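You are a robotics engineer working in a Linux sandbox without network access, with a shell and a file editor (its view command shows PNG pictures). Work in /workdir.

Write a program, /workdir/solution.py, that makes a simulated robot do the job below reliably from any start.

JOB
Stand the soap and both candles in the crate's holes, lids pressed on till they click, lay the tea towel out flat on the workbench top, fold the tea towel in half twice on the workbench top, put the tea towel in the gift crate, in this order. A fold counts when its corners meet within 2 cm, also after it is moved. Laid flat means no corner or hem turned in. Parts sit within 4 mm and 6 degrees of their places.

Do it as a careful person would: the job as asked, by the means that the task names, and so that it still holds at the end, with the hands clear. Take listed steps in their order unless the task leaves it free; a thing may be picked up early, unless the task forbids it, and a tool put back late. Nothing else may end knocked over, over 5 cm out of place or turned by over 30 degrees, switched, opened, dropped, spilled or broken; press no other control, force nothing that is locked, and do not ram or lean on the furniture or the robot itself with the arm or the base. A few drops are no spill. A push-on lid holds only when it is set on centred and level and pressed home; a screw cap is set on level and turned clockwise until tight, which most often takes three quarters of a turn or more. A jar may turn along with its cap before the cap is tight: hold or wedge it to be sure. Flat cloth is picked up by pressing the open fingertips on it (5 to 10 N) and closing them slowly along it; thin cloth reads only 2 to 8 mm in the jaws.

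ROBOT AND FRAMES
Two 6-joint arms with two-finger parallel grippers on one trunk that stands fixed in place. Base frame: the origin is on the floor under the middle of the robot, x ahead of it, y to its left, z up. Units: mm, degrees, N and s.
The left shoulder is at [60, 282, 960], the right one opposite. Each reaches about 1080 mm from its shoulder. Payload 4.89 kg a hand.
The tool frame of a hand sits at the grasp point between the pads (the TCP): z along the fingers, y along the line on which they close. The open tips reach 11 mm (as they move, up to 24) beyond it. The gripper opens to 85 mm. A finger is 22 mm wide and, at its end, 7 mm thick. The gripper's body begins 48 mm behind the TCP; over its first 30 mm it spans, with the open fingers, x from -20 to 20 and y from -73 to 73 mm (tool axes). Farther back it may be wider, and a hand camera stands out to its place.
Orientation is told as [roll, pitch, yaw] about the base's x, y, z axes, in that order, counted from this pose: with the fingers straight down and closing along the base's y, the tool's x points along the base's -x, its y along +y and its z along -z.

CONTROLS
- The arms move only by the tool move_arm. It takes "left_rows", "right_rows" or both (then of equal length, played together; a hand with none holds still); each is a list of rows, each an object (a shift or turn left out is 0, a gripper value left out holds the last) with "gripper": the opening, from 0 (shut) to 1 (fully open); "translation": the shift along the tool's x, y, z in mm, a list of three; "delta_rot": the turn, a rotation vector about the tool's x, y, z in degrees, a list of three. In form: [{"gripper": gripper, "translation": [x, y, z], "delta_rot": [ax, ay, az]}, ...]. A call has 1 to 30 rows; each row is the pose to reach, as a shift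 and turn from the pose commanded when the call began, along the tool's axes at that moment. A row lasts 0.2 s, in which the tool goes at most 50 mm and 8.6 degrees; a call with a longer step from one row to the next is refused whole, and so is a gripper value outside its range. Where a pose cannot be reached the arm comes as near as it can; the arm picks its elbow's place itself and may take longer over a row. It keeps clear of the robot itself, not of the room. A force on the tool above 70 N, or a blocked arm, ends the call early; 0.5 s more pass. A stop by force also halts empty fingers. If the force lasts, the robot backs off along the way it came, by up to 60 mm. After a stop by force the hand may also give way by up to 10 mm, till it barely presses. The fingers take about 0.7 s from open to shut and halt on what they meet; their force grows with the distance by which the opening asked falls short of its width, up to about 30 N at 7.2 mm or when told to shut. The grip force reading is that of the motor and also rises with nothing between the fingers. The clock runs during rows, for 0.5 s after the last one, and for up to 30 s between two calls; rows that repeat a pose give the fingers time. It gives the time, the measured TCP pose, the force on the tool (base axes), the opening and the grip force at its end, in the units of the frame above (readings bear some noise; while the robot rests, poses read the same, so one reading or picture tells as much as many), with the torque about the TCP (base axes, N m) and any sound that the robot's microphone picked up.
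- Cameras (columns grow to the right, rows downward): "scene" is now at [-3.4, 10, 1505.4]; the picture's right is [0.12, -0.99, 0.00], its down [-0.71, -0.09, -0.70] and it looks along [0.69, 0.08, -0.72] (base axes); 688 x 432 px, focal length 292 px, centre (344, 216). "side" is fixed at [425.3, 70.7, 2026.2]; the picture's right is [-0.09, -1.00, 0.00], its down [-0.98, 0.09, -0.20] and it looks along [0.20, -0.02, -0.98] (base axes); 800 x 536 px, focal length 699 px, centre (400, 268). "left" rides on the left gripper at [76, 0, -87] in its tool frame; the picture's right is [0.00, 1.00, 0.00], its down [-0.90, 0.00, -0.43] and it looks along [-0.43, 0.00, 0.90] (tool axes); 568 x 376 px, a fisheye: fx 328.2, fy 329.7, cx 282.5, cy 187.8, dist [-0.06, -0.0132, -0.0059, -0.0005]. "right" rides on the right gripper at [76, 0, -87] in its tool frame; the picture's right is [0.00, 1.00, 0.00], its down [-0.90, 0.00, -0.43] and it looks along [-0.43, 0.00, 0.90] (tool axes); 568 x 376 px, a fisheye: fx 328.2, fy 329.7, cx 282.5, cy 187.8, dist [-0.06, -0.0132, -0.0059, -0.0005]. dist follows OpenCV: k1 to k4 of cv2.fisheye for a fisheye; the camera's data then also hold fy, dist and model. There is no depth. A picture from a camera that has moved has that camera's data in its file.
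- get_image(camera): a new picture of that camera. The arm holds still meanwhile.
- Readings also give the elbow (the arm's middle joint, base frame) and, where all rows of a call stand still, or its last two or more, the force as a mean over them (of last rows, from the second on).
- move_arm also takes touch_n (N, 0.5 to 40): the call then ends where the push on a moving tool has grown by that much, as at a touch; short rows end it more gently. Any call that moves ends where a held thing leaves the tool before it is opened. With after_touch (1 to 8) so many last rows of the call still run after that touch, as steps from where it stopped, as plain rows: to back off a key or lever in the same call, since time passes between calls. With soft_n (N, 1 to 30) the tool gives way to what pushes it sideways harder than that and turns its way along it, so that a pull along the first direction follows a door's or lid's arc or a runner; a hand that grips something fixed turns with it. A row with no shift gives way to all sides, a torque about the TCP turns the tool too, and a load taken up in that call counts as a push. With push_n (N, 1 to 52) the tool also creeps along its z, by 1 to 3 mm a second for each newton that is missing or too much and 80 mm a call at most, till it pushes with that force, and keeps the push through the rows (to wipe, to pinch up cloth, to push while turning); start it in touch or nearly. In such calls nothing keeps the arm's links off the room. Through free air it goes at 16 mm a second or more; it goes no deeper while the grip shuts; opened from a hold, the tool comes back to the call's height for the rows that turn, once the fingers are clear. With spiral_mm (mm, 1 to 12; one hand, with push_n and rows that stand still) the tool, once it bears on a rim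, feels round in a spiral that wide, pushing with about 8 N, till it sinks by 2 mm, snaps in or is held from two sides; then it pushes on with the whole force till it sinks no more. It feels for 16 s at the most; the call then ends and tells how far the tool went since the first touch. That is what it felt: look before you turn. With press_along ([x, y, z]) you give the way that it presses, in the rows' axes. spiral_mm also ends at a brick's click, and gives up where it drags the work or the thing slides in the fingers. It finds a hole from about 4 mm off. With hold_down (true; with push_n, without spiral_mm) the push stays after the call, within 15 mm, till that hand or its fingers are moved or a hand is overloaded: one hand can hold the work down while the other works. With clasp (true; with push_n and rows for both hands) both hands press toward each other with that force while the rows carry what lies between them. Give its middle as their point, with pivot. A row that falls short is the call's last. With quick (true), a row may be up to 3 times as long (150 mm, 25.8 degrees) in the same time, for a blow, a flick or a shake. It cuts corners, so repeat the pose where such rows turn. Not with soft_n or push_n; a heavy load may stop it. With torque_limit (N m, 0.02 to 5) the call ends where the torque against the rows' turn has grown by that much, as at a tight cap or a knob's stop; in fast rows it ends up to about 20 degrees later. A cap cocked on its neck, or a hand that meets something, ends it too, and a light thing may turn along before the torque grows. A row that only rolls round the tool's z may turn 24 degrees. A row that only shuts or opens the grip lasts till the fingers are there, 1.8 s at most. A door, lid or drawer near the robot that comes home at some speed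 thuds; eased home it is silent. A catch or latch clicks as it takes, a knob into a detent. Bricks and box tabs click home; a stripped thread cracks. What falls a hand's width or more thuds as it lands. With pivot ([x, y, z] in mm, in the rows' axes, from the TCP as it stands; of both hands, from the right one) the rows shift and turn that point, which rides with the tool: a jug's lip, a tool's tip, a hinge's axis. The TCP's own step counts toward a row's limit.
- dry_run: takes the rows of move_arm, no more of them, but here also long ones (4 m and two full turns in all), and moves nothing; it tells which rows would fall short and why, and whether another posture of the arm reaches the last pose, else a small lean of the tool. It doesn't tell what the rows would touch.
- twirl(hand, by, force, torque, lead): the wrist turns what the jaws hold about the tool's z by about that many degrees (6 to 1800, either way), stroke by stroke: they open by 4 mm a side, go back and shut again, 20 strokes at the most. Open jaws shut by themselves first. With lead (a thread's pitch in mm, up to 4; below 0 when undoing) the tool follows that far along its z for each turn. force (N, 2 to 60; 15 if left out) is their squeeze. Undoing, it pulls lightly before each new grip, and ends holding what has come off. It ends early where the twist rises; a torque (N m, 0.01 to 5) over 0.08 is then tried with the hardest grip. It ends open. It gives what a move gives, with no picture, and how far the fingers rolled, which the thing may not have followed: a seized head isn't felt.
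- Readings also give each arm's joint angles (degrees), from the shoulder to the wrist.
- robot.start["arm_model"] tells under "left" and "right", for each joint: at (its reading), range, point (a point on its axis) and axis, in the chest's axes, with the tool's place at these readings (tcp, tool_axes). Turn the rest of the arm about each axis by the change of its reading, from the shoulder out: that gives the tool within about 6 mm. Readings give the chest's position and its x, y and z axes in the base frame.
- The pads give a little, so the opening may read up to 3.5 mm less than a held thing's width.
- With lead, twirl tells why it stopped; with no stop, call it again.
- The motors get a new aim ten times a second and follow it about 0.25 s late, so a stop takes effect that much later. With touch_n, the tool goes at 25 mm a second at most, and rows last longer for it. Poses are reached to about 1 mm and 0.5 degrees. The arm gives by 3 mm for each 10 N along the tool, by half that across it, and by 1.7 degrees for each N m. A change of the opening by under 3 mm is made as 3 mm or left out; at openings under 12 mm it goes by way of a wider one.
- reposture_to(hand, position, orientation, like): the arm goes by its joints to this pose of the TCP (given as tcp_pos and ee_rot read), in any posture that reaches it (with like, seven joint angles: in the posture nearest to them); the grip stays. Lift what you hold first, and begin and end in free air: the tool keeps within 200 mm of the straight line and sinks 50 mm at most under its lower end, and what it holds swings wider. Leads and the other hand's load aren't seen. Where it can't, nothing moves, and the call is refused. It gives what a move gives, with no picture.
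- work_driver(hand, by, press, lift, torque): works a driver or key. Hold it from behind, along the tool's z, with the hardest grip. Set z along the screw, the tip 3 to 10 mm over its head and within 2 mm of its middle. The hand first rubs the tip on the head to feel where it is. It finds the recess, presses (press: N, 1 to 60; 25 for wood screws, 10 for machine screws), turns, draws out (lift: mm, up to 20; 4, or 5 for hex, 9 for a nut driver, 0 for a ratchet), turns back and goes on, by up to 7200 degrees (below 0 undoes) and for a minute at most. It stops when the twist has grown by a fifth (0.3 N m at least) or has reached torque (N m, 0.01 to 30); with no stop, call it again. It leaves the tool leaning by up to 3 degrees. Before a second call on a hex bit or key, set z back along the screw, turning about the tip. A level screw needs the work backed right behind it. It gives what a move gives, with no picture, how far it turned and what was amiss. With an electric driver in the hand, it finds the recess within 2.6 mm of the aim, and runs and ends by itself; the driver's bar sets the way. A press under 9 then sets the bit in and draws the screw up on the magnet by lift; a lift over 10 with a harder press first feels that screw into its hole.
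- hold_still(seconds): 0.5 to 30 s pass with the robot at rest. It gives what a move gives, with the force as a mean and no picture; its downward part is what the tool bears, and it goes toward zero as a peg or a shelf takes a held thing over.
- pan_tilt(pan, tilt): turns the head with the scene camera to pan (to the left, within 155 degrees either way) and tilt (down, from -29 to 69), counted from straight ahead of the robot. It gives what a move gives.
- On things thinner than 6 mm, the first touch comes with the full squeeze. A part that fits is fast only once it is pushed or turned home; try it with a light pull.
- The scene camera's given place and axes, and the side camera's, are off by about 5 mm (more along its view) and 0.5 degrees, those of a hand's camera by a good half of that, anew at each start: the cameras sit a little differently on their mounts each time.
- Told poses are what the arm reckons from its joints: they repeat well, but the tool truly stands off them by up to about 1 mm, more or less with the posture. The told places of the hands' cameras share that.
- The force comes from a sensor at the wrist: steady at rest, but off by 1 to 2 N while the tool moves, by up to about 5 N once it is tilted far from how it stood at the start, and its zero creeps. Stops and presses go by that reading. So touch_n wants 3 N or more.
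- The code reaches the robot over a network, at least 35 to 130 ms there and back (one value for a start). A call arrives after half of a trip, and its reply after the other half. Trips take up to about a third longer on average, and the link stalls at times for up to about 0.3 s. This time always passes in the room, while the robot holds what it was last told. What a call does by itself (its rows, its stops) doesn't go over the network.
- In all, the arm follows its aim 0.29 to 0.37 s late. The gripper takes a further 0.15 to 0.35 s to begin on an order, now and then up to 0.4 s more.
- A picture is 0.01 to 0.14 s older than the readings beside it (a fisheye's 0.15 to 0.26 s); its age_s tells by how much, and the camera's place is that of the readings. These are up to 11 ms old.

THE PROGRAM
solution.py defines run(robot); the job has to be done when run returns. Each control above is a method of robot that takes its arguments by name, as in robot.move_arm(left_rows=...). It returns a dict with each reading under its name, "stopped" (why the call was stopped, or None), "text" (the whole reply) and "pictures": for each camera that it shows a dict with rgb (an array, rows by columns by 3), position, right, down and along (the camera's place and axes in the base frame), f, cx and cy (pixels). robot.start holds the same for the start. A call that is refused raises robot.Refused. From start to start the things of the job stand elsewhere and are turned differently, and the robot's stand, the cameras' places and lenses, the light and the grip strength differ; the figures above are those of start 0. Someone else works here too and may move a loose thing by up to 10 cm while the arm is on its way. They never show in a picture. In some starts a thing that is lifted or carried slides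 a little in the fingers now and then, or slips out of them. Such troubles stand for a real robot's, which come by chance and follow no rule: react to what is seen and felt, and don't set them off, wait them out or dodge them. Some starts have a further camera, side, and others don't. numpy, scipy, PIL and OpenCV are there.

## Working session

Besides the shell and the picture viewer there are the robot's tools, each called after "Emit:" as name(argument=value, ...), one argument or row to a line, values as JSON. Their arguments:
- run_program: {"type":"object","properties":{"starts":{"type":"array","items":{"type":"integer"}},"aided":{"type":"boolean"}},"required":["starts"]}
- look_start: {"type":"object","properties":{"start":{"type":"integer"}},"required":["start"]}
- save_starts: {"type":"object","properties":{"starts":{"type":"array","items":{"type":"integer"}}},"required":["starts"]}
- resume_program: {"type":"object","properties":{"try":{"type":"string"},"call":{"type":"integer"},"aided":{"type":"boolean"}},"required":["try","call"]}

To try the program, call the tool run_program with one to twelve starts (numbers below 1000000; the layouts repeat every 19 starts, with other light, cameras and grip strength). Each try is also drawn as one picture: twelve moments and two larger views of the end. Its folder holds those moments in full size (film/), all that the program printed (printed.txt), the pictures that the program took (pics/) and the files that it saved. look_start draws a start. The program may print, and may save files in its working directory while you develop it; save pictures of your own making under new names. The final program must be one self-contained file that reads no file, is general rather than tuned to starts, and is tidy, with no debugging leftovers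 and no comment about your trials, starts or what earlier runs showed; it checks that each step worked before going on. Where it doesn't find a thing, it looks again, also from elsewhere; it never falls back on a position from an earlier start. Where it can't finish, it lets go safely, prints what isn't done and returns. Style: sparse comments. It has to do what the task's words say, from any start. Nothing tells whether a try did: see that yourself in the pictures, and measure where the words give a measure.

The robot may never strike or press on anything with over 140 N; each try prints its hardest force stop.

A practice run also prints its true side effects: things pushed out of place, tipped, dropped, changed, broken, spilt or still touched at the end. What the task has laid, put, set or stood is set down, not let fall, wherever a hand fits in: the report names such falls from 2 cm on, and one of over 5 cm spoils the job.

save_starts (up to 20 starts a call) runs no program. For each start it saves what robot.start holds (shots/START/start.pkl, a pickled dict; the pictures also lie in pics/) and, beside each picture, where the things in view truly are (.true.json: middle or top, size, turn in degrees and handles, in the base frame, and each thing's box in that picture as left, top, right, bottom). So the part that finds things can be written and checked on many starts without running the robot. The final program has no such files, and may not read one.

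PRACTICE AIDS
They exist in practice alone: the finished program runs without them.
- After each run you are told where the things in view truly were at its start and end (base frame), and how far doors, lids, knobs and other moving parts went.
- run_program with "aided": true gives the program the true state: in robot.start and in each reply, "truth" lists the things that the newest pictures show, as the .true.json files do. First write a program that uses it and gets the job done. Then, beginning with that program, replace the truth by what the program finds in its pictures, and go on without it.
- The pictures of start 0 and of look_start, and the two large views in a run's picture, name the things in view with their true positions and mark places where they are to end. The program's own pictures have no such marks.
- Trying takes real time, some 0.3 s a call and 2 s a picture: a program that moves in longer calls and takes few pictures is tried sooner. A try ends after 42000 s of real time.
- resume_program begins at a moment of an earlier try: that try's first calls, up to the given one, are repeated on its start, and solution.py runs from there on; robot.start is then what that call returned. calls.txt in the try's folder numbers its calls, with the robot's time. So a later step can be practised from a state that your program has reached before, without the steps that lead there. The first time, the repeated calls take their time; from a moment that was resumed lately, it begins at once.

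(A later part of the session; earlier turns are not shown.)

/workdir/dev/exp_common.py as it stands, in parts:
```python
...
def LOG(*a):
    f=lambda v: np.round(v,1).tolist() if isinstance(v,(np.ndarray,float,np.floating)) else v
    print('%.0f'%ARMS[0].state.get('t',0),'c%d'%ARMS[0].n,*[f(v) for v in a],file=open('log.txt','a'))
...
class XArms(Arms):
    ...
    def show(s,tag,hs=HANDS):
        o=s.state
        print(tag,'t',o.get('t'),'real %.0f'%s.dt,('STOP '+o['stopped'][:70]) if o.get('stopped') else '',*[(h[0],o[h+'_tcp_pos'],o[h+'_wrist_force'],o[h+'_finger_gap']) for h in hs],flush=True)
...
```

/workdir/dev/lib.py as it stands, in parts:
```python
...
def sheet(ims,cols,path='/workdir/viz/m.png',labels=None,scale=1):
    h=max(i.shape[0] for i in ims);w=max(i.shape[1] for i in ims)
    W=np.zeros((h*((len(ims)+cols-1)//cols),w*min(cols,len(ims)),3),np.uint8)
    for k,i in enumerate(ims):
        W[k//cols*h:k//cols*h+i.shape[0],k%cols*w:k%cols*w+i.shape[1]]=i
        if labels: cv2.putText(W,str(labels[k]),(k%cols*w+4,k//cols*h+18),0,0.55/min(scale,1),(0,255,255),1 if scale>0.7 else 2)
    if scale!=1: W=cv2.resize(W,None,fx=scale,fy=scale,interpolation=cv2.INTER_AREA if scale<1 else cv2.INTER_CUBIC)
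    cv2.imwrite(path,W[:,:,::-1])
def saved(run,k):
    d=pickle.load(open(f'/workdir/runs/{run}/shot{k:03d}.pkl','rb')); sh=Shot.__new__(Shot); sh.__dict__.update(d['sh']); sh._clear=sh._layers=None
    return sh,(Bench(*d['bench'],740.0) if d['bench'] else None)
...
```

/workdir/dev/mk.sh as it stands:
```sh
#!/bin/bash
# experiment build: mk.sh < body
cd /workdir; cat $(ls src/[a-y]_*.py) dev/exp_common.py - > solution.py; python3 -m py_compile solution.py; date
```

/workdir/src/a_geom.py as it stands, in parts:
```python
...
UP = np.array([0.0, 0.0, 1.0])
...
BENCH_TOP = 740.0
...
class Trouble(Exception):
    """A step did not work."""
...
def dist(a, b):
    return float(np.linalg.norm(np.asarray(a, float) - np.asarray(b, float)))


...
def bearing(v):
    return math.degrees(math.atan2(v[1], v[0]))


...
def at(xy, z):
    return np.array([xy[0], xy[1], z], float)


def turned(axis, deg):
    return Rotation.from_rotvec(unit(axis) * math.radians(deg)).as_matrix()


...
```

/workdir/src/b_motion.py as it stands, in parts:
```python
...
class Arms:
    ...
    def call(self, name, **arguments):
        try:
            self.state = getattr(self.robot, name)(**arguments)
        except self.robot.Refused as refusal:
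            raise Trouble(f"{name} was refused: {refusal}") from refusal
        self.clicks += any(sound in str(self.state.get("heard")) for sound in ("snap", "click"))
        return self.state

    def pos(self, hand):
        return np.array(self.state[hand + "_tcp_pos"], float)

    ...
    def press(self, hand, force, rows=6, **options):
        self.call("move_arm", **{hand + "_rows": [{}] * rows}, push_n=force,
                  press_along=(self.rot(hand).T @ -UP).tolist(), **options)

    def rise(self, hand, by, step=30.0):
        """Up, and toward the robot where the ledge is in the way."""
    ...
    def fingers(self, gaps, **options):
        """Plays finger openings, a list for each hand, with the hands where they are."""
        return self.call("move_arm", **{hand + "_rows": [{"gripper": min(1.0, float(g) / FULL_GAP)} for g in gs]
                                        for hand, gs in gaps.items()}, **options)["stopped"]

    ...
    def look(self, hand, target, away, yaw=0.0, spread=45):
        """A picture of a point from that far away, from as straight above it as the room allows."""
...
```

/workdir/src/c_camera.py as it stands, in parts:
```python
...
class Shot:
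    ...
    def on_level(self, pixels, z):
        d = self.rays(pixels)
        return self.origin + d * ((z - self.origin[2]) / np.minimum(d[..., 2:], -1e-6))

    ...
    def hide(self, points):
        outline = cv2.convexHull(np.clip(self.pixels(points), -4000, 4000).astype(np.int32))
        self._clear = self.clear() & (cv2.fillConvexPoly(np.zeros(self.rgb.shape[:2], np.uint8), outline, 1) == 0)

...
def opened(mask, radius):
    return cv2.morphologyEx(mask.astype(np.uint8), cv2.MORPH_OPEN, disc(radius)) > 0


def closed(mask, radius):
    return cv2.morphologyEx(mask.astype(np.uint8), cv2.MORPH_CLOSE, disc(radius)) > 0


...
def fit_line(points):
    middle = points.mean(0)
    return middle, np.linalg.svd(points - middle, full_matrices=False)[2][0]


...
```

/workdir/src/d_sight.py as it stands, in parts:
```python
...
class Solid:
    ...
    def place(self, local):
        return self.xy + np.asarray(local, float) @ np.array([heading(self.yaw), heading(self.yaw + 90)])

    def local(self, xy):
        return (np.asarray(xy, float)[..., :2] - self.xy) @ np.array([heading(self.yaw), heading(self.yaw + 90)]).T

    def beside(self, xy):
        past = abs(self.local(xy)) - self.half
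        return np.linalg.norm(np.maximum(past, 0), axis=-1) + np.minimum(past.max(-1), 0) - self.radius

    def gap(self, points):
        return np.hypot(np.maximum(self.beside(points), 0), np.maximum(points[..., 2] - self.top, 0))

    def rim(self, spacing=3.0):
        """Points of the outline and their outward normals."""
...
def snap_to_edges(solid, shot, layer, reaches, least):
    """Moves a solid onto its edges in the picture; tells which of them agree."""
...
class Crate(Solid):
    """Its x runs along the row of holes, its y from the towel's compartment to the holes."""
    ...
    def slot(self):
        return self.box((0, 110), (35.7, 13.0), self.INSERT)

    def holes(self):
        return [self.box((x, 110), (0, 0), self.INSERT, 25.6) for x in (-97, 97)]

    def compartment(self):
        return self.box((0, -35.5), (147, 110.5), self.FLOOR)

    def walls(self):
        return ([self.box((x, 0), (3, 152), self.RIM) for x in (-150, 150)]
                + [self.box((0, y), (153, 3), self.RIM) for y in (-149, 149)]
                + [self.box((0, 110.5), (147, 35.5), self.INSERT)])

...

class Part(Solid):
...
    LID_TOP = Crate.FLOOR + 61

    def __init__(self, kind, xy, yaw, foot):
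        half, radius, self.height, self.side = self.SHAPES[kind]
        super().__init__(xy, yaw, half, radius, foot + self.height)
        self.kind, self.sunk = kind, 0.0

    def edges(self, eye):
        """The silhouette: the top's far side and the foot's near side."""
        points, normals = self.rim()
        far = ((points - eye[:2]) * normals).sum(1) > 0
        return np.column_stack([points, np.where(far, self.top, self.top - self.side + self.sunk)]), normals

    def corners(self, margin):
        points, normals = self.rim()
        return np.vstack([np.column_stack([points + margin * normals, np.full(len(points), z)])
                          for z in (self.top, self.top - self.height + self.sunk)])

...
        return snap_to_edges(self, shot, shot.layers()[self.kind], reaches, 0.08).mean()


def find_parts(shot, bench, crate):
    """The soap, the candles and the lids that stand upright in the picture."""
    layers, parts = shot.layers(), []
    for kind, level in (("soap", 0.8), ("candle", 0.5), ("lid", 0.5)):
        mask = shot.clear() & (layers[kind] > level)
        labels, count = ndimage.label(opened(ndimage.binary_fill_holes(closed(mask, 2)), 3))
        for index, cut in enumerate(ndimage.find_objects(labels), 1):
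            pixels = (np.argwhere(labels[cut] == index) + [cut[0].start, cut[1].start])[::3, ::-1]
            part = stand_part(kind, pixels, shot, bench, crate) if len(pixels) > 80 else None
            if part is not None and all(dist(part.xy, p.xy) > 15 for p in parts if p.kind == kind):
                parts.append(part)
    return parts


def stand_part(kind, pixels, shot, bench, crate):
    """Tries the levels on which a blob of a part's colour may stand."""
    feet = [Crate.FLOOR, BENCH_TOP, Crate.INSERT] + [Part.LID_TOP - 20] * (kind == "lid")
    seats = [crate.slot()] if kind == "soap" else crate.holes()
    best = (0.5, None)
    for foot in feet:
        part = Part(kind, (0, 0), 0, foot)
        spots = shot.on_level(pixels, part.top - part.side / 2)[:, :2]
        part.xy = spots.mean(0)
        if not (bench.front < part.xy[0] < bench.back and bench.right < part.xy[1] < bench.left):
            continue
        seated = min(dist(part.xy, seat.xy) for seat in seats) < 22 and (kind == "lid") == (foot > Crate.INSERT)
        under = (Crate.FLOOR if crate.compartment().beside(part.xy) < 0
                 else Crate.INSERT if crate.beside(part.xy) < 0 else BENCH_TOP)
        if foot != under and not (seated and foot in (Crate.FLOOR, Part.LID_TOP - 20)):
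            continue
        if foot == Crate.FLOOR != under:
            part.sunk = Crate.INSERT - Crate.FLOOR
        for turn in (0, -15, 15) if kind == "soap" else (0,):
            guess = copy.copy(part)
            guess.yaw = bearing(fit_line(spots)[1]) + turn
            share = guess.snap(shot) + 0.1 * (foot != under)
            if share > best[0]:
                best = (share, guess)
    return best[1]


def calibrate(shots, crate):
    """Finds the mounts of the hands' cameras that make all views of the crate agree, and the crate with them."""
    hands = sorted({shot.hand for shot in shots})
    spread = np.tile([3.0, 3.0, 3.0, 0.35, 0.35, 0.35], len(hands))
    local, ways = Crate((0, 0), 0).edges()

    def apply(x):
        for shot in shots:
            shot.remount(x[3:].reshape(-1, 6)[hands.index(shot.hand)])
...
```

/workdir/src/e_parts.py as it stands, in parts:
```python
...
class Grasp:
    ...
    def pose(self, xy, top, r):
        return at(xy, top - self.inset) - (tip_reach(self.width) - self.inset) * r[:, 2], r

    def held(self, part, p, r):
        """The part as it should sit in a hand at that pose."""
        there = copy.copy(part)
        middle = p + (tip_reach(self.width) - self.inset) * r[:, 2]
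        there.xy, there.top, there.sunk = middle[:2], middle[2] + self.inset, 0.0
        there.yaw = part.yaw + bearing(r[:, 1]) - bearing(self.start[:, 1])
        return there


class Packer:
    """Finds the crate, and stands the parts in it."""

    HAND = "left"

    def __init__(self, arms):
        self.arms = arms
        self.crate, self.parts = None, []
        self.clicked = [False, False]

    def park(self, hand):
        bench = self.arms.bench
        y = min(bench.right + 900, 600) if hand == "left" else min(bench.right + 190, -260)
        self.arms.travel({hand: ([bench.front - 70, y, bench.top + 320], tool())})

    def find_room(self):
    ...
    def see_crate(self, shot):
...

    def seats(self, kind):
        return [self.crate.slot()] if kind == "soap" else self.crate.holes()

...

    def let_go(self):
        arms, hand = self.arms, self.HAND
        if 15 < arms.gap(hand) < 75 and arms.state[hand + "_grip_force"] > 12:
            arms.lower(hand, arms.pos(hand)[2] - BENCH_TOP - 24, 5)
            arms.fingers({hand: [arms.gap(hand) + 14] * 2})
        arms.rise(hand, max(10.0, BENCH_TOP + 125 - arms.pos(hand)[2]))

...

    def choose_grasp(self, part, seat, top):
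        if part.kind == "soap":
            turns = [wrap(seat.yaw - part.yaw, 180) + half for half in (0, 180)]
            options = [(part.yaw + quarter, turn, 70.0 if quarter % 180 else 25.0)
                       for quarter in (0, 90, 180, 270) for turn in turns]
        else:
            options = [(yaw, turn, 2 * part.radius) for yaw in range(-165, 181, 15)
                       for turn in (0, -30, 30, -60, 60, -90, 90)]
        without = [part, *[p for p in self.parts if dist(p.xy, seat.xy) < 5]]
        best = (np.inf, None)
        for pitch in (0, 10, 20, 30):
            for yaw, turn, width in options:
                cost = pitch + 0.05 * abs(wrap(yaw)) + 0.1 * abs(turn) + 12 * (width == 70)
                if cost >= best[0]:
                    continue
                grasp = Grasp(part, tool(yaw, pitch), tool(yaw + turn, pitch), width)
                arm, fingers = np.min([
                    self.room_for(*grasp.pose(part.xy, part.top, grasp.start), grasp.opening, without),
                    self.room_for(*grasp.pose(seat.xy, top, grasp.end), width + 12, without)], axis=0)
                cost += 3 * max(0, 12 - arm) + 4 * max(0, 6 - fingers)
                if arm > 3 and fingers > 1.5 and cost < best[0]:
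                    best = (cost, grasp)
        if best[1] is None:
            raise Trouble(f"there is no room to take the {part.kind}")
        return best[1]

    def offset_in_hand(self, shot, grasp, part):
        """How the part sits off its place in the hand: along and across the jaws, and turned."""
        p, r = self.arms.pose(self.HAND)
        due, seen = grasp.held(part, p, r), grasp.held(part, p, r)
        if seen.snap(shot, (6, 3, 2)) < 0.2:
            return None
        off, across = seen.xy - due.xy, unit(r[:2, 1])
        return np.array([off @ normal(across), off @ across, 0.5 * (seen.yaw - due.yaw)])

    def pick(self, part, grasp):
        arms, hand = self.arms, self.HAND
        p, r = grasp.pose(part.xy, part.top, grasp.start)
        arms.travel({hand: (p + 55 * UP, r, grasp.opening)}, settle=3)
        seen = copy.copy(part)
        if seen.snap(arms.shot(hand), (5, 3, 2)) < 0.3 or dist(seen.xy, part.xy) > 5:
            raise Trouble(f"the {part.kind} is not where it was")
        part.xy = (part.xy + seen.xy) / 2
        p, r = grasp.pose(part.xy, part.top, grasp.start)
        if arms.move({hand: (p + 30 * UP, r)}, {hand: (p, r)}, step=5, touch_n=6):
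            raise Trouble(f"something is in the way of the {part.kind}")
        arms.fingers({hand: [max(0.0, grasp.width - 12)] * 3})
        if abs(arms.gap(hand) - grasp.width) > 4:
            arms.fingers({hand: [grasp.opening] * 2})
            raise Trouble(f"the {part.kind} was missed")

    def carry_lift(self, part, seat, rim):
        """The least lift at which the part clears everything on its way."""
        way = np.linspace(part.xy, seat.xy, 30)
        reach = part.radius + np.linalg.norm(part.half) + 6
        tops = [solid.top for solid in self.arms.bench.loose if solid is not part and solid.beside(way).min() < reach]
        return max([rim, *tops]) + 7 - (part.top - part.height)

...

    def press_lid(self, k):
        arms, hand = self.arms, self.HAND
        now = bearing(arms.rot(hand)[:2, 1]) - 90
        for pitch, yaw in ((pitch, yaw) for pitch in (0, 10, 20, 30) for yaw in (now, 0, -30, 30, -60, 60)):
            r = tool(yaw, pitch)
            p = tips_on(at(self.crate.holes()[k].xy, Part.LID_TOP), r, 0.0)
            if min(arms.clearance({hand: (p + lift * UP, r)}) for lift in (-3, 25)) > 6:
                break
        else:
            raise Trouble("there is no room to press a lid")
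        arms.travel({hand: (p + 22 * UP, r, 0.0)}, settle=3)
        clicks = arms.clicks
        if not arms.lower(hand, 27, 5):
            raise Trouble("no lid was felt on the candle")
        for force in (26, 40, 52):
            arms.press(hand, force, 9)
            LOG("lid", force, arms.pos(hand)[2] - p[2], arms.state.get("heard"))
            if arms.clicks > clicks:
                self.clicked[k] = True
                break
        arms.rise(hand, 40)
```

```bash
cd /workdir && sed -n '33,70p' runs/013_start13/log.txt | cut -c1-120; cat > dev/show.py <<'EOF'
from lib import *
# show.py cols scale run:k run:k ...
ims=[];L=[]
for a in sys.argv[3:]:
    run,ks=a.split(':')
    for k in ks.split(','):
        try: ims.append(saved(run,int(k))[0].rgb); L.append(run[4:]+' '+k)
        except FileNotFoundError: print('no',a,k)
sheet(ims,int(sys.argv[1]),labels=L,scale=float(sys.argv[2]))
EOF
ls runs/013_start13/shot0[0-3]* runs/013_start17/shot09* runs/013_start17/shot10* | tr '\n' ' ' | sed 's/runs.013_//g'; rm -f viz/m.png;  python3 dev/show.py 3 1 013_start13:21,23,47,49 013_start17:99,101,104,106
```

```text
360 c213 in hand candle [-1.8, -0.1, -0.0] [-4.1, -0.7, -0.0]
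362 c214 TROUBLE the candle did not go in
387 c228 in hand candle [0.0, 0.0, -0.0] None
389 c229 TROUBLE the candle did not go in
414 c243 in hand candle [0.7, 0.2, -0.0] None
416 c244 TROUBLE the candle did not go in
441 c258 in hand candle [0.1, 0.2, -0.0] None
443 c259 TROUBLE the candle did not go in
468 c273 in hand candle [-0.9, -0.1, -0.0] None
470 c274 TROUBLE the candle did not go in
502 c290 in hand candle [-0.4, 0.2, -0.0] None
504 c291 TROUBLE the candle did not go in
529 c305 in hand candle [-0.1, 0.1, -0.0] [-3.6, -0.5, -0.0]
531 c306 TROUBLE the candle did not go in
start13/shot001.pkl start13/shot004.pkl start13/shot007.pkl start13/shot009.pkl start13/shot011.pkl start13/shot013.pkl start13/shot016.pkl start13/shot018.pkl start13/shot021.pkl start13/shot023.pkl start13/shot029.pkl start13/shot031.pkl start13/shot034.pkl start13/shot036.pkl start17/shot090.pkl start17/shot099.pkl start17/shot101.pkl start17/shot104.pkl start17/shot106.pkl 
```

View /workdir/viz/m.png

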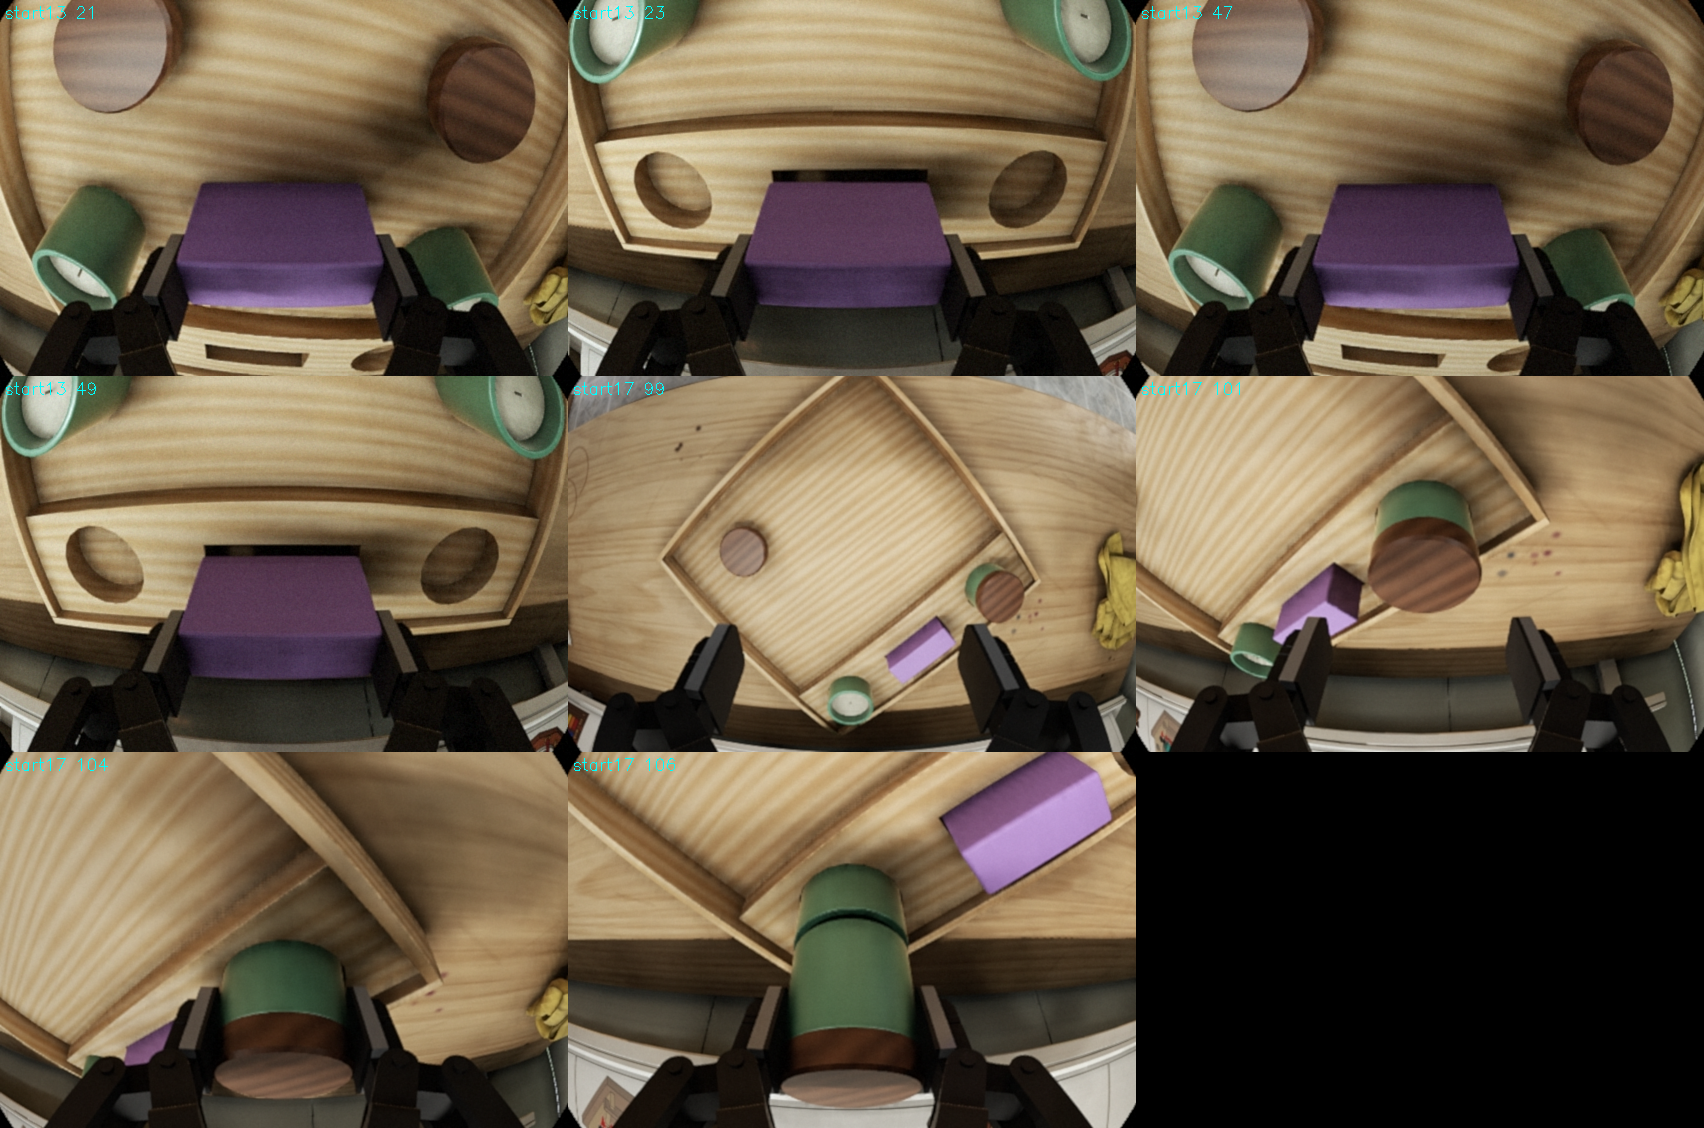

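```bash
cd /workdir && python3 - <<'EOF'
p='/workdir/src/d_sight.py'; s=open(p).read()
a=s.index("class Part(Solid):"); b=s.index("def calibrate(")
s=s[:a]+'''class Part(Solid):
    SHAPES = {"soap": ((35.0, 12.5), 0.0, 48.0, 42.0), "candle": ((0, 0), 25.0, 48.0, 42.0),
              "lid": ((0, 0), 25.5, 20.0, 8.0)}
    LEVELS = {"soap": 0.8, "candle": 0.5, "lid": 0.5}
    SEATS = {"soap": Crate.FLOOR, "candle": Crate.FLOOR, "lid": Crate.FLOOR + 41}

    def __init__(self, kind, xy, yaw, foot):
        half, radius, self.height, self.side = self.SHAPES[kind]
        super().__init__(xy, yaw, half, radius, foot + self.height)
        self.kind = kind

    def edges(self, eye):
        """The silhouette: the top's far side and the foot's near side."""
        points, normals = self.rim()
        far = ((points - eye[:2]) * normals).sum(1) > 0
        return np.column_stack([points, np.where(far, self.top, self.top - self.side)]), normals

    def ring(self, margin, z):
        points, normals = self.rim()
        return np.column_stack([points + margin * normals, np.full(len(points), z)])

    def hull(self, lowest=0.0):
        return np.vstack([self.ring(3, self.top), self.ring(3, max(lowest, self.top - self.height))])

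    def snap(self, shot, reaches=(12, 7, 3, 2)):
        return snap_to_edges(self, shot, shot.layers()[self.kind], reaches, 0.08).mean()

    def showing(self, shot):
        """The share of its top's border that has its colour, or None if that is hidden."""
        cells = shot.pixels(self.ring(-2.0 if self.kind == "candle" else -4.0, self.top)).T[::-1]
        clear = ndimage.map_coordinates(shot.clear().astype(np.uint8), cells, order=0) > 0
        coloured = ndimage.map_coordinates(shot.layers()[self.kind], cells, order=1) > 0.8 * self.LEVELS[self.kind]
        return coloured[clear].mean() if clear.mean() > 0.6 else None


def find_parts(shot, bench, crate):
    """The soap, the candles and the lids that stand upright in the picture."""
    layers, parts = shot.layers(), []
    for kind, level in Part.LEVELS.items():
        labels, _ = ndimage.label(opened(ndimage.binary_fill_holes(closed(shot.clear() & (layers[kind] > level), 2)), 3))
        for index, cut in enumerate(ndimage.find_objects(labels), 1):
            pixels = (np.argwhere(labels[cut] == index) + [cut[0].start, cut[1].start])[::3, ::-1]
            part = stand_part(kind, pixels, shot, bench, crate) if len(pixels) > 80 else None
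            if part is not None and all(dist(part.xy, p.xy) > 15 for p in parts if p.kind == kind):
                parts.append(part)
    return parts


def stand_part(kind, pixels, shot, bench, crate):
    """Tries the levels on which a blob of a part's colour may stand."""
    best, on_candle = (0.45, None), Part.SEATS["lid"] + 7
    for foot in [Crate.FLOOR, BENCH_TOP, Crate.INSERT] + [on_candle] * (kind == "lid"):
        part = Part(kind, (0, 0), 0, foot)
        spots = shot.on_level(pixels, part.top - part.side / 2)[:, :2]
        part.xy = spots.mean(0)
        under = (on_candle if kind == "lid" and min(hole.beside(part.xy) for hole in crate.holes()) < 0
                 else Crate.FLOOR if crate.compartment().beside(part.xy) < 0
                 else Crate.INSERT if crate.beside(part.xy) < 0 else BENCH_TOP)
        if foot != under or not (bench.front < part.xy[0] < bench.back and bench.right < part.xy[1] < bench.left):
            continue
        for turn in (0, -15, 15) if kind == "soap" else (0,):
            guess = copy.copy(part)
            guess.yaw = bearing(fit_line(spots)[1]) + turn
            share = guess.snap(shot)
            if share > best[0]:
                best = (share, guess)
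    return best[1]


'''+s[b:]
open(p,'w').write(s)

p='/workdir/src/e_parts.py'; s=open(p).read()
a=s.index("    def held(self"); b=s.index("class Packer")
s=s[:a].rstrip()+"\n\n\n"+s[b:]
s=s.replace('''        self.clicked = [False, False]
''','''        self.filled = {"soap": [False], "candle": [False, False], "lid": [False, False]}
        self.clicked = [False, False]
''')
a=s.index("    def seats(self"); b=s.index("    def let_go")
s=s[:a]+'''    def seated(self, kind, k):
        """The part as it stands in its place."""
        seat = self.crate.slot() if kind == "soap" else self.crate.holes()[k]
        return Part(kind, seat.xy, seat.yaw, Part.SEATS[kind])

    def packed(self):
        return [self.seated(kind, k) for kind, seats in self.filled.items() for k, full in enumerate(seats) if full]

    def check_seats(self, shot):
        """Notes which seats are filled; gives those that the picture tells of."""
        told = set()
        for kind, k in (("soap", 0), ("lid", 0), ("lid", 1), ("candle", 0), ("candle", 1)):
            share = 1.0 if kind == "candle" and self.filled["lid"][k] else self.seated(kind, k).showing(shot)
            if share is not None:
                self.filled[kind][k] = share > (0.4 if self.filled[kind][k] else 0.93)
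                told.add((kind, k))
        self.clicked = [clicked and on for clicked, on in zip(self.clicked, self.filled["lid"])]
        return told

    def survey(self):
        """Looks at the crate, from several sides if need be, till every part is accounted for."""
        arms, self.parts, told = self.arms, [], set()
        for yaw, away in ((0, 320), (-80, 330), (80, 330), (0, 420), (-130, 400), (130, 400)):
            shot = arms.look(self.HAND, at(self.crate.xy, Crate.INSERT), away, yaw)
            if shot is None or not self.see_crate(shot):
                continue
            told |= self.check_seats(shot)
            for part in self.packed():
                shot.hide(part.hull(Crate.INSERT))
            self.parts += [new for new in find_parts(shot, arms.bench, self.crate)
                           if all(old.kind != new.kind or dist(old.xy, new.xy) > 15 for old in self.parts)]
            arms.bench.loose = self.crate.walls() + self.packed() + self.parts
            missing = [seats.count(False) - sum(part.kind == kind for part in self.parts)
                       for kind, seats in self.filled.items()]
            LOG("survey", missing, len(told))
            if not any(missing) and (self.parts or len(told) == 5):
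                return
            if min(missing) < 0:
                self.parts = []

    def next_move(self):
        for kind, seats in self.filled.items():
            moves = [(part, k) for part in self.parts if part.kind == kind for k, full in enumerate(seats)
                     if not full and (kind != "lid" or self.filled["candle"][k])]
            if moves:
                return min(moves, key=lambda move: dist(move[0].xy, self.seated(kind, move[1]).xy))
        return None

    def undone(self):
        return ([f"a {kind} is not in its place" for kind, seats in self.filled.items() if not all(seats)]
                or ["a lid has not clicked"] * (not all(self.clicked)))

    def pack(self):
        pressed = [0, 0]
        for _ in range(22):
            self.survey()
            move = self.next_move()
            slack = [k for k in (0, 1) if self.filled["lid"][k] and not self.clicked[k] and pressed[k] < 3]
            if move is None and not slack:
                break
            try:
                if move:
                    self.transfer(*move)
                    continue
                k = slack[0]
                pressed[k] += 1
                if pressed[k] > 1:
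                    self.transfer(self.seated("lid", k), k)
                else:
                    self.press_lid(k)
            except Trouble:
                self.let_go()

'''+s[b:]
s=s.replace("    def choose_grasp(self, part, seat, top):","    def choose_grasp(self, part, seat):")
s=s.replace("        without = [part, *[p for p in self.parts if dist(p.xy, seat.xy) < 5]]\n","        without = [solid for solid in self.arms.bench.loose if min(dist(solid.xy, p.xy) for p in (part, seat)) < 5\n                   and isinstance(solid, Part)]\n")
s=s.replace("grasp.pose(seat.xy, top, grasp.end), width + 12","grasp.pose(seat.xy, seat.top, grasp.end), width + 12")
a=s.index("    def offset_in_hand"); b=s.index("    def pick(")
s=s[:a]+s[b:]
a=s.index("    def carry_lift"); b=s.index("    def press_lid")
s=s[:a]+'''    def carry(self, part, grasp, goal, r, stop):
        """Takes the held part low over everything on its way, to stop that far above where it is to stand."""
        arms, hand = self.arms, self.HAND
        p0, r0 = arms.pose(hand)
        p1 = grasp.pose(goal.xy, goal.top, r)[0]
        way = np.linspace(p0[:2], p1[:2], 30)
        reach = part.radius + np.linalg.norm(part.half) + 12
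        clear = max([Crate.INSERT] + [solid.top for solid in arms.bench.loose if solid is not part
                                      and solid.beside(way).min() < reach]) + 12
        z = max(p1[2] + max(stop, clear - (goal.top - goal.height)), p0[2])
        arms.move({hand: (at(p0, z), r0)}, {hand: (at(p1, z), r)}, {hand: (p1 + stop * UP, r)},
                  step=18, swing=6, settle=3)
        if abs(arms.gap(hand) - grasp.width) > 4:
            raise Trouble(f"the {part.kind} slipped out")

    def transfer(self, part, k):
        arms, hand, lid = self.arms, self.HAND, part.kind == "lid"
        depth = 7.0 if lid else Crate.INSERT - Crate.FLOOR
        grasp = self.choose_grasp(part, self.seated(part.kind, k))
        self.pick(part, grasp)
        home, yaw, clicks = self.crate.local(part.xy), self.crate.yaw, arms.clicks
        for _ in range(2):
            r = turned(UP, self.crate.yaw - yaw) @ grasp.end
            self.carry(part, grasp, self.seated(part.kind, k), r, depth + 10)
            aim = self.aim(part, grasp, k, depth + 10)
            if aim is not None:
                break
            arms.rise(hand, 90)
            arms.call("hold_still", seconds=0.5)
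            self.see_crate(arms.shot(hand))
        if aim is None or not self.insert(*grasp.pose(aim, self.seated(part.kind, k).top, r), depth):
            back = copy.copy(part)
            back.xy = self.crate.place(home) if self.crate.beside(self.crate.place(home)) < 0 else part.xy
            self.carry(part, grasp, back, turned(UP, self.crate.yaw - yaw) @ grasp.start, 16)
            raise Trouble(f"the {part.kind} did not go in")
        arms.fingers({hand: [grasp.width + 12] * 2})
        arms.rise(hand, 40)
        self.filled[part.kind][k] = True
        arms.bench.loose = self.crate.walls() + self.packed() + [p for p in self.parts if p is not part]
        if lid:
            self.clicked[k] = arms.clicks > clicks
            if not self.clicked[k]:
                self.press_lid(k)

    def aim(self, part, grasp, k, above):
        """The seat's middle after a look from right above it, or None if the crate is not where it was."""
        shot, seat = self.arms.shot(self.HAND), self.seated(part.kind, k)
        held = Part(part.kind, seat.xy, seat.yaw, Part.SEATS[part.kind] + above)
        for solid in (held, *self.packed(), *[p for p in self.parts if p is not part]):
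            shot.hide(solid.hull())
        crate = copy.copy(self.crate)
        agreeing = crate.snap(shot, (3, 2))
        seen = crate.place(self.crate.local(seat.xy))
        LOG("aim", part.kind, agreeing, seen - seat.xy, crate.yaw - self.crate.yaw)
        if agreeing < 22:
            return None
        return (seat.xy + seen) / 2 if agreeing > 45 else seat.xy

    def insert(self, p, r, depth):
        arms, hand = self.arms, self.HAND

        def short():
            return arms.pos(hand)[2] - p[2]

        arms.move({hand: (p + (depth + 5) * UP, r)}, {hand: (p - 4 * UP, r)}, step=2.5, touch_n=5)
        LOG("touch", short())
        if short() > 1.5:
            arms.press(hand, 9)
            LOG("press", short())
        if 3 < short() < depth - 6:
            arms.press(hand, 14, 8, soft_n=3)
            LOG("soft", short())
        if 3 < short() < depth + 5:
            arms.press(hand, 11, 3, spiral_mm=3.5)
            LOG("spiral", short())
        return short() <= 3

'''+s[b:]
s=s.replace("Part.LID_TOP","self.seated(\"lid\", k).top")
open(p,'w').write(s)
EOF
dev/mk.sh <<'EOF'
def run(robot):
    a=XArms(robot); P=Packer(a)
    P.find_room(); LOG('bench',a.bench.front,a.bench.right,'crate',P.crate.xy,P.crate.yaw)
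    P.pack(); print(P.undone())
    P.park('left')
EOF
```

```text
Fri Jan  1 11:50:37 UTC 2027
```

Emit:
run_program(
  starts=[13,17,39,44,48,52,57,78],
  aided=true,
)

```text
start 13: the program ran to its end; ended at 171 s after 85 calls; force stops 0; side effects: none; picture: runs/014_start13/film.png
truly, at the start (base frame, mm): green potted candle middle [668.0, 474.0, 770.0], turned -90.0 degrees; green potted candle middle [668.0, 290.0, 770.0], turned -90.0 degrees; purple soap bar middle [641.0, 382.0, 770.0], turned -82.0 degrees; wooden candle lid middle [571.0, 452.0, 756.0], turned -90.0 degrees; wooden candle lid middle [571.0, 312.0, 756.0], turned -90.0 degrees; tea towel middle [602.0, -181.0, 763.0], its own corners [[572.0, -201.0, 741.0], [717.0, -156.0, 741.0], [585.0, -120.0, 777.0], [432.0, -201.0, 741.0]], 19% lying open; workbench top top [648.0, 210.0, 740.0], turned -90.0 degrees; gift crate top [621.0, 382.0, 746.0], turned -90.0 degrees; ribbon rack leaflet middle [851.0, -10.0, 991.0], turned -90.0 degrees; candle pyramid leaflet middle [851.0, 430.0, 991.0], turned -90.0 degrees; gift crate middle [656.0, 382.0, 756.0], turned -90.0 degrees; yellow baby t-shirt middle [678.0, 700.0, 763.0], its own corners (two of the hem, then the upper outer ends) [[734.0, 651.0, 775.0], [582.0, 650.0, 742.0], [664.0, 796.0, 741.0], [753.0, 668.0, 767.0]], the middle of its top edge [745.0, 655.0, 742.0], 25% lying open
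truly, at the end (base frame, mm): green potted candle middle [766.0, 478.0, 770.0], turned -91.0 degrees; green potted candle middle [766.0, 284.0, 770.0], turned -90.0 degrees; purple soap bar middle [767.0, 381.0, 770.0], turned -90.0 degrees; wooden candle lid middle [766.0, 478.0, 797.0], turned -89.0 degrees; wooden candle lid middle [766.0, 284.0, 797.0], turned -84.0 degrees; tea towel middle [602.0, -181.0, 763.0], its own corners [[572.0, -201.0, 741.0], [717.0, -156.0, 741.0], [585.0, -120.0, 777.0], [432.0, -201.0, 741.0]], 19% lying open; workbench top top [648.0, 210.0, 740.0], turned -90.0 degrees; gift crate top [620.0, 382.0, 746.0], turned -90.0 degrees; paint bottle middle [472.0, -536.0, 739.0], turned -163.0 degrees
[]

start 17: the program ran to its end; ended at 151 s after 81 calls; force stops 0; side effects: none; picture: runs/014_start17/film.png
truly, at the start (base frame, mm): green potted candle middle [629.0, 197.0, 770.0], turned -48.0 degrees; green potted candle middle [753.0, 60.0, 770.0], turned -48.0 degrees; purple soap bar middle [671.0, 111.0, 770.0], turned -40.0 degrees; wooden candle lid middle [572.0, 116.0, 756.0], turned -48.0 degrees; wooden candle lid middle [666.0, 12.0, 756.0], turned -48.0 degrees; tea towel middle [715.0, -431.0, 765.0], its own corners [[697.0, -460.0, 741.0], [823.0, -387.0, 741.0], [679.0, -371.0, 772.0], [578.0, -487.0, 741.0]], 17% lying open; workbench top top [698.0, 60.0, 740.0], turned -90.0 degrees; gift crate top [656.0, 97.0, 746.0], turned -48.0 degrees; candle pyramid leaflet middle [901.0, 280.0, 991.0], turned -90.0 degrees; gift crate middle [682.0, 121.0, 756.0], turned -48.0 degrees; ribbon rack leaflet middle [901.0, -160.0, 991.0], turned -90.0 degrees; yellow baby t-shirt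 middle [728.0, 550.0, 763.0], its own corners (two of the hem, then the upper outer ends) [[784.0, 501.0, 775.0], [632.0, 500.0, 742.0], [714.0, 646.0, 741.0], [803.0, 518.0, 767.0]], the middle of its top edge [795.0, 505.0, 742.0], 25% lying open
truly, at the end (base frame, mm): green potted candle middle [699.0, 269.0, 770.0], turned -47.0 degrees; green potted candle middle [829.0, 123.0, 770.0], turned -47.0 degrees; purple soap bar middle [763.0, 196.0, 770.0], turned -48.0 degrees; wooden candle lid middle [699.0, 269.0, 797.0], turned -47.0 degrees; wooden candle lid middle [829.0, 123.0, 797.0], turned -47.0 degrees; tea towel middle [715.0, -431.0, 765.0], its own corners [[697.0, -460.0, 741.0], [823.0, -387.0, 741.0], [679.0, -371.0, 772.0], [578.0, -487.0, 741.0]], 17% lying open; workbench top top [698.0, 60.0, 740.0], turned -90.0 degrees; gift crate top [656.0, 98.0, 746.0], turned -48.0 degrees
[]

start 39: the program ran to its end; ended at 150 s after 81 calls; force stops 0; side effects: none; picture: runs/014_start39/film.png
truly, at the start (base frame, mm): green potted candle middle [827.0, 402.0, 770.0], turned -170.0 degrees; green potted candle middle [645.0, 372.0, 770.0], turned -170.0 degrees; purple soap bar middle [732.0, 414.0, 770.0], turned -162.0 degrees; wooden candle lid middle [789.0, 494.0, 756.0], turned -170.0 degrees; wooden candle lid middle [651.0, 471.0, 756.0], turned -170.0 degrees; tea towel middle [760.0, -271.0, 762.0], its own corners [[745.0, -306.0, 741.0], [870.0, -231.0, 741.0], [740.0, -203.0, 763.0], [595.0, -306.0, 741.0]], 19% lying open; workbench top top [747.0, 210.0, 740.0], turned -90.0 degrees; gift crate top [728.0, 434.0, 746.0], turned -170.0 degrees; gift crate middle [734.0, 399.0, 756.0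], turned -170.0 degrees
truly, at the end (base frame, mm): green potted candle middle [848.0, 305.0, 770.0], turned -171.0 degrees; green potted candle middle [657.0, 274.0, 770.0], turned -170.0 degrees; purple soap bar middle [752.0, 289.0, 770.0], turned -170.0 degrees; wooden candle lid middle [848.0, 305.0, 797.0], turned -171.0 degrees; wooden candle lid middle [657.0, 274.0, 797.0], turned -170.0 degrees; tea towel middle [760.0, -271.0, 762.0], its own corners [[745.0, -306.0, 741.0], [870.0, -231.0, 741.0], [740.0, -203.0, 763.0], [595.0, -306.0, 741.0]], 19% lying open; workbench top top [747.0, 210.0, 740.0], turned -90.0 degrees; gift crate top [728.0, 433.0, 746.0], turned -171.0 degrees; paint bottle middle [572.0, -536.0, 739.0], turned -163.0 degrees
[]

start 44: the program ran to its end; ended at 153 s after 82 calls; force stops 0; side effects: none; picture: runs/014_start44/film.png
truly, at the start (base frame, mm): green potted candle middle [622.0, 235.0, 770.0], turned 91.0 degrees; green potted candle middle [619.0, 419.0, 770.0], turned 91.0 degrees; purple soap bar middle [647.0, 327.0, 770.0], turned 99.0 degrees; wooden candle lid middle [718.0, 258.0, 756.0], turned 91.0 degrees; wooden candle lid middle [716.0, 398.0, 756.0], turned 91.0 degrees; tea towel middle [619.0, -313.0, 764.0], its own corners [[618.0, -351.0, 741.0], [710.0, -240.0, 741.0], [589.0, -252.0, 757.0], [481.0, -411.0, 741.0]], 19% lying open; workbench top top [648.0, 160.0, 740.0], turned -90.0 degrees; gift crate top [667.0, 327.0, 746.0], turned 91.0 degrees; candle pyramid leaflet middle [851.0, 380.0, 991.0], turned -90.0 degrees; ribbon rack leaflet middle [851.0, -60.0, 991.0], turned -90.0 degrees; yellow baby t-shirt middle [678.0, 650.0, 763.0], its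 own corners (two of the hem, then the upper outer ends) [[734.0, 601.0, 775.0], [582.0, 600.0, 742.0], [664.0, 746.0, 741.0], [753.0, 618.0, 767.0]], the middle of its top edge [745.0, 605.0, 742.0], 25% lying open; gift crate middle [632.0, 327.0, 756.0], turned 91.0 degrees
truly, at the end (base frame, mm): green potted candle middle [524.0, 229.0, 770.0], turned 91.0 degrees; green potted candle middle [521.0, 423.0, 770.0], turned 91.0 degrees; purple soap bar middle [522.0, 325.0, 770.0], turned 91.0 degrees; wooden candle lid middle [524.0, 229.0, 797.0], turned 91.0 degrees; wooden candle lid middle [521.0, 423.0, 798.0], turned 91.0 degrees; tea towel middle [619.0, -313.0, 764.0], its own corners [[618.0, -351.0, 741.0], [710.0, -240.0, 741.0], [589.0, -252.0, 757.0], [481.0, -411.0, 741.0]], 19% lying open; workbench top top [648.0, 160.0, 740.0], turned -90.0 degrees; gift crate top [667.0, 327.0, 746.0], turned 91.0 degrees; gift crate middle [632.0, 327.0, 756.0], turned 91.0 degrees
[]

start 48: the program ran to its end; ended at 143 s after 78 calls; force stops 0; side effects: none; picture: runs/014_start48/film.png
truly, at the start (base frame, mm): green potted candle middle [617.0, 412.0, 770.0], turned -90.0 degrees; green potted candle middle [617.0, 228.0, 770.0], turned -90.0 degrees; purple soap bar middle [590.0, 320.0, 770.0], turned -82.0 degrees; wooden candle lid middle [520.0, 390.0, 756.0], turned -90.0 degrees; wooden candle lid middle [520.0, 250.0, 756.0], turned -90.0 degrees; tea towel middle [657.0, -373.0, 764.0], its own corners [[639.0, -407.0, 741.0], [755.0, -323.0, 741.0], [637.0, -308.0, 762.0], [513.0, -433.0, 741.0]], 18% lying open; workbench top top [648.0, 110.0, 740.0], turned -90.0 degrees; gift crate top [570.0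, 320.0, 746.0], turned -90.0 degrees; ribbon rack leaflet middle [851.0, -110.0, 991.0], turned -90.0 degrees; candle pyramid leaflet middle [851.0, 330.0, 991.0], turned -90.0 degrees; gift crate middle [605.0, 320.0, 756.0], turned -90.0 degrees; yellow baby t-shirt middle [678.0, 600.0, 763.0], its own corners (two of the hem, then the upper outer ends) [[734.0, 551.0, 775.0], [582.0, 550.0, 742.0], [664.0, 696.0, 741.0], [753.0, 568.0, 767.0]], the middle of its top edge [745.0, 555.0, 742.0], 25% lying open
truly, at the end (base frame, mm): green potted candle middle [716.0, 417.0, 770.0], turned -90.0 degrees; green potted candle middle [716.0, 223.0, 770.0], turned -90.0 degrees; purple soap bar middle [716.0, 320.0, 770.0], turned -90.0 degrees; wooden candle lid middle [716.0, 417.0, 797.0], turned -96.0 degrees; wooden candle lid middle [716.0, 223.0, 798.0], turned -90.0 degrees; tea towel middle [657.0, -373.0, 764.0], its own corners [[639.0, -407.0, 741.0], [755.0, -323.0, 741.0], [637.0, -308.0, 762.0], [513.0, -433.0, 741.0]], 18% lying open; workbench top top [648.0, 110.0, 740.0], turned -90.0 degrees; gift crate top [570.0, 320.0, 746.0], turned -90.0 degrees; gift crate middle [605.0, 320.0, 756.0], turned -90.0 degrees
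[]

start 52: the program ran to its end; ended at 219 s after 100 calls; force stops 0; side effects: none; picture: runs/014_start52/film.png
truly, at the start (base frame, mm): green potted candle middle [626.0, 171.0, 770.0], turned 86.0 degrees; green potted candle middle [638.0, 354.0, 770.0], turned 86.0 degrees; purple soap bar middle [659.0, 261.0, 770.0], turned 94.0 degrees; wooden candle lid middle [724.0, 186.0, 756.0], turned 86.0 degrees; wooden candle lid middle [734.0, 326.0, 756.0], turned 86.0 degrees; tea towel middle [684.0, -299.0, 765.0], its own corners [[678.0, -331.0, 741.0], [769.0, -223.0, 741.0], [653.0, -237.0, 763.0], [548.0, -383.0, 741.0]], 18% lying open; workbench top top [648.0, 160.0, 740.0], turned -90.0 degrees; gift crate top [679.0, 259.0, 746.0], turned 86.0 degrees; ribbon rack leaflet middle [851.0, -60.0, 991.0], turned -90.0 degrees; candle pyramid leaflet middle [851.0, 380.0, 991.0], turned -90.0 degrees; yellow baby t-shirt middle [678.0, 650.0, 763.0], its own corners (two of the hem, then the upper outer ends) [[734.0, 601.0, 775.0], [582.0, 600.0, 742.0], [664.0, 746.0, 741.0], [753.0, 618.0, 767.0]], the middle of its top edge [745.0, 605.0, 742.0], 25% lying open; gift crate middle [644.0, 262.0, 756.0], turned 86.0 degrees
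truly, at the end (base frame, mm): green potted candle middle [527.0, 174.0, 770.0], turned 82.0 degrees; green potted candle middle [541.0, 368.0, 770.0], turned 98.0 degrees; purple soap bar middle [534.0, 271.0, 770.0], turned 86.0 degrees; wooden candle lid middle [527.0, 174.0, 797.0], turned 85.0 degrees; wooden candle lid middle [541.0, 368.0, 797.0], turned 84.0 degrees; tea towel middle [684.0, -299.0, 765.0], its own corners [[678.0, -331.0, 741.0], [769.0, -223.0, 741.0], [653.0, -237.0, 763.0], [548.0, -383.0, 741.0]], 18% lying open; workbench top top [648.0, 160.0, 740.0], turned -90.0 degrees; gift crate top [679.0, 260.0, 746.0], turned 86.0 degrees
[]

start 57: the program ran to its end; ended at 171 s after 86 calls; force stops 0; side effects: none; picture: runs/014_start57/film.png
truly, at the start (base frame, mm): green potted candle middle [751.0, 101.0, 770.0], turned 78.0 degrees; green potted candle middle [788.0, 281.0, 770.0], turned 78.0 degrees; purple soap bar middle [796.0, 186.0, 770.0], turned 86.0 degrees; wooden candle lid middle [850.0, 103.0, 756.0], turned 78.0 degrees; wooden candle lid middle [879.0, 240.0, 756.0], turned 78.0 degrees; tea towel middle [767.0, -413.0, 762.0], its own corners [[737.0, -435.0, 741.0], [875.0, -393.0, 741.0], [761.0, -353.0, 772.0], [607.0, -426.0, 741.0]], 18% lying open; workbench top top [798.0, 60.0, 740.0], turned -90.0 degrees; gift crate top [815.0, 182.0, 746.0], turned 78.0 degrees; gift crate middle [781.0, 189.0, 756.0], turned 78.0 degrees
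truly, at the end (base frame, mm): green potted candle middle [654.0, 117.0, 770.0], turned 78.0 degrees; green potted candle middle [694.0, 307.0, 770.0], turned 81.0 degrees; purple soap bar middle [673.0, 210.0, 770.0], turned 78.0 degrees; wooden candle lid middle [654.0, 117.0, 797.0], turned 79.0 degrees; wooden candle lid middle [694.0, 307.0, 797.0], turned 79.0 degrees; tea towel middle [767.0, -413.0, 762.0], its own corners [[737.0, -435.0, 741.0], [875.0, -393.0, 741.0], [761.0, -353.0, 772.0], [607.0, -426.0, 741.0]], 18% lying open; workbench top top [798.0, 60.0, 740.0], turned -90.0 degrees; gift crate top [816.0, 181.0, 746.0], turned 78.0 degrees; gift crate middle [782.0, 189.0, 756.0], turned 78.0 degrees
[]

start 78: the program ran to its end; ended at 159 s after 82 calls; force stops 0; side effects: none; picture: runs/014_start78/film.png
truly, at the start (base frame, mm): green potted candle middle [537.0, 231.0, 770.0], turned -14.0 degrees; green potted candle middle [715.0, 188.0, 770.0], turned -14.0 degrees; purple soap bar middle [620.0, 183.0, 770.0], turned -6.0 degrees; wooden candle lid middle [535.0, 132.0, 756.0], turned -14.0 degrees; wooden candle lid middle [671.0, 99.0, 756.0], turned -14.0 degrees; tea towel middle [647.0, -420.0, 765.0], its own corners [[623.0, -433.0, 741.0], [760.0, -403.0, 741.0], [636.0, -349.0, 777.0], [479.0, -421.0, 741.0]], 18% lying open; workbench top top [648.0, 10.0, 740.0], turned -90.0 degrees; gift crate top [615.0, 164.0, 746.0], turned -14.0 degrees; candle pyramid leaflet middle [851.0, 230.0, 991.0], turned -90.0 degrees; gift crate middle [623.0, 198.0, 756.0], turned -14.0 degrees; ribbon rack leaflet middle [851.0, -210.0, 991.0], turned -90.0 degrees
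truly, at the end (base frame, mm): green potted candle middle [555.0, 328.0, 770.0], turned -14.0 degrees; green potted candle middle [744.0, 282.0, 770.0], turned -14.0 degrees; purple soap bar middle [649.0, 306.0, 770.0], turned -14.0 degrees; wooden candle lid middle [555.0, 328.0, 797.0], turned -14.0 degrees; wooden candle lid middle [744.0, 282.0, 797.0], turned -14.0 degrees; tea towel middle [647.0, -420.0, 765.0], its own corners [[623.0, -433.0, 741.0], [760.0, -403.0, 741.0], [636.0, -349.0, 777.0], [479.0, -421.0, 741.0]], 18% lying open; workbench top top [648.0, 10.0, 740.0], turned -90.0 degrees; gift crate top [615.0, 164.0, 746.0], turned -14.0 degrees; gift crate middle [623.0, 198.0, 756.0], turned -14.0 degrees
[]
```

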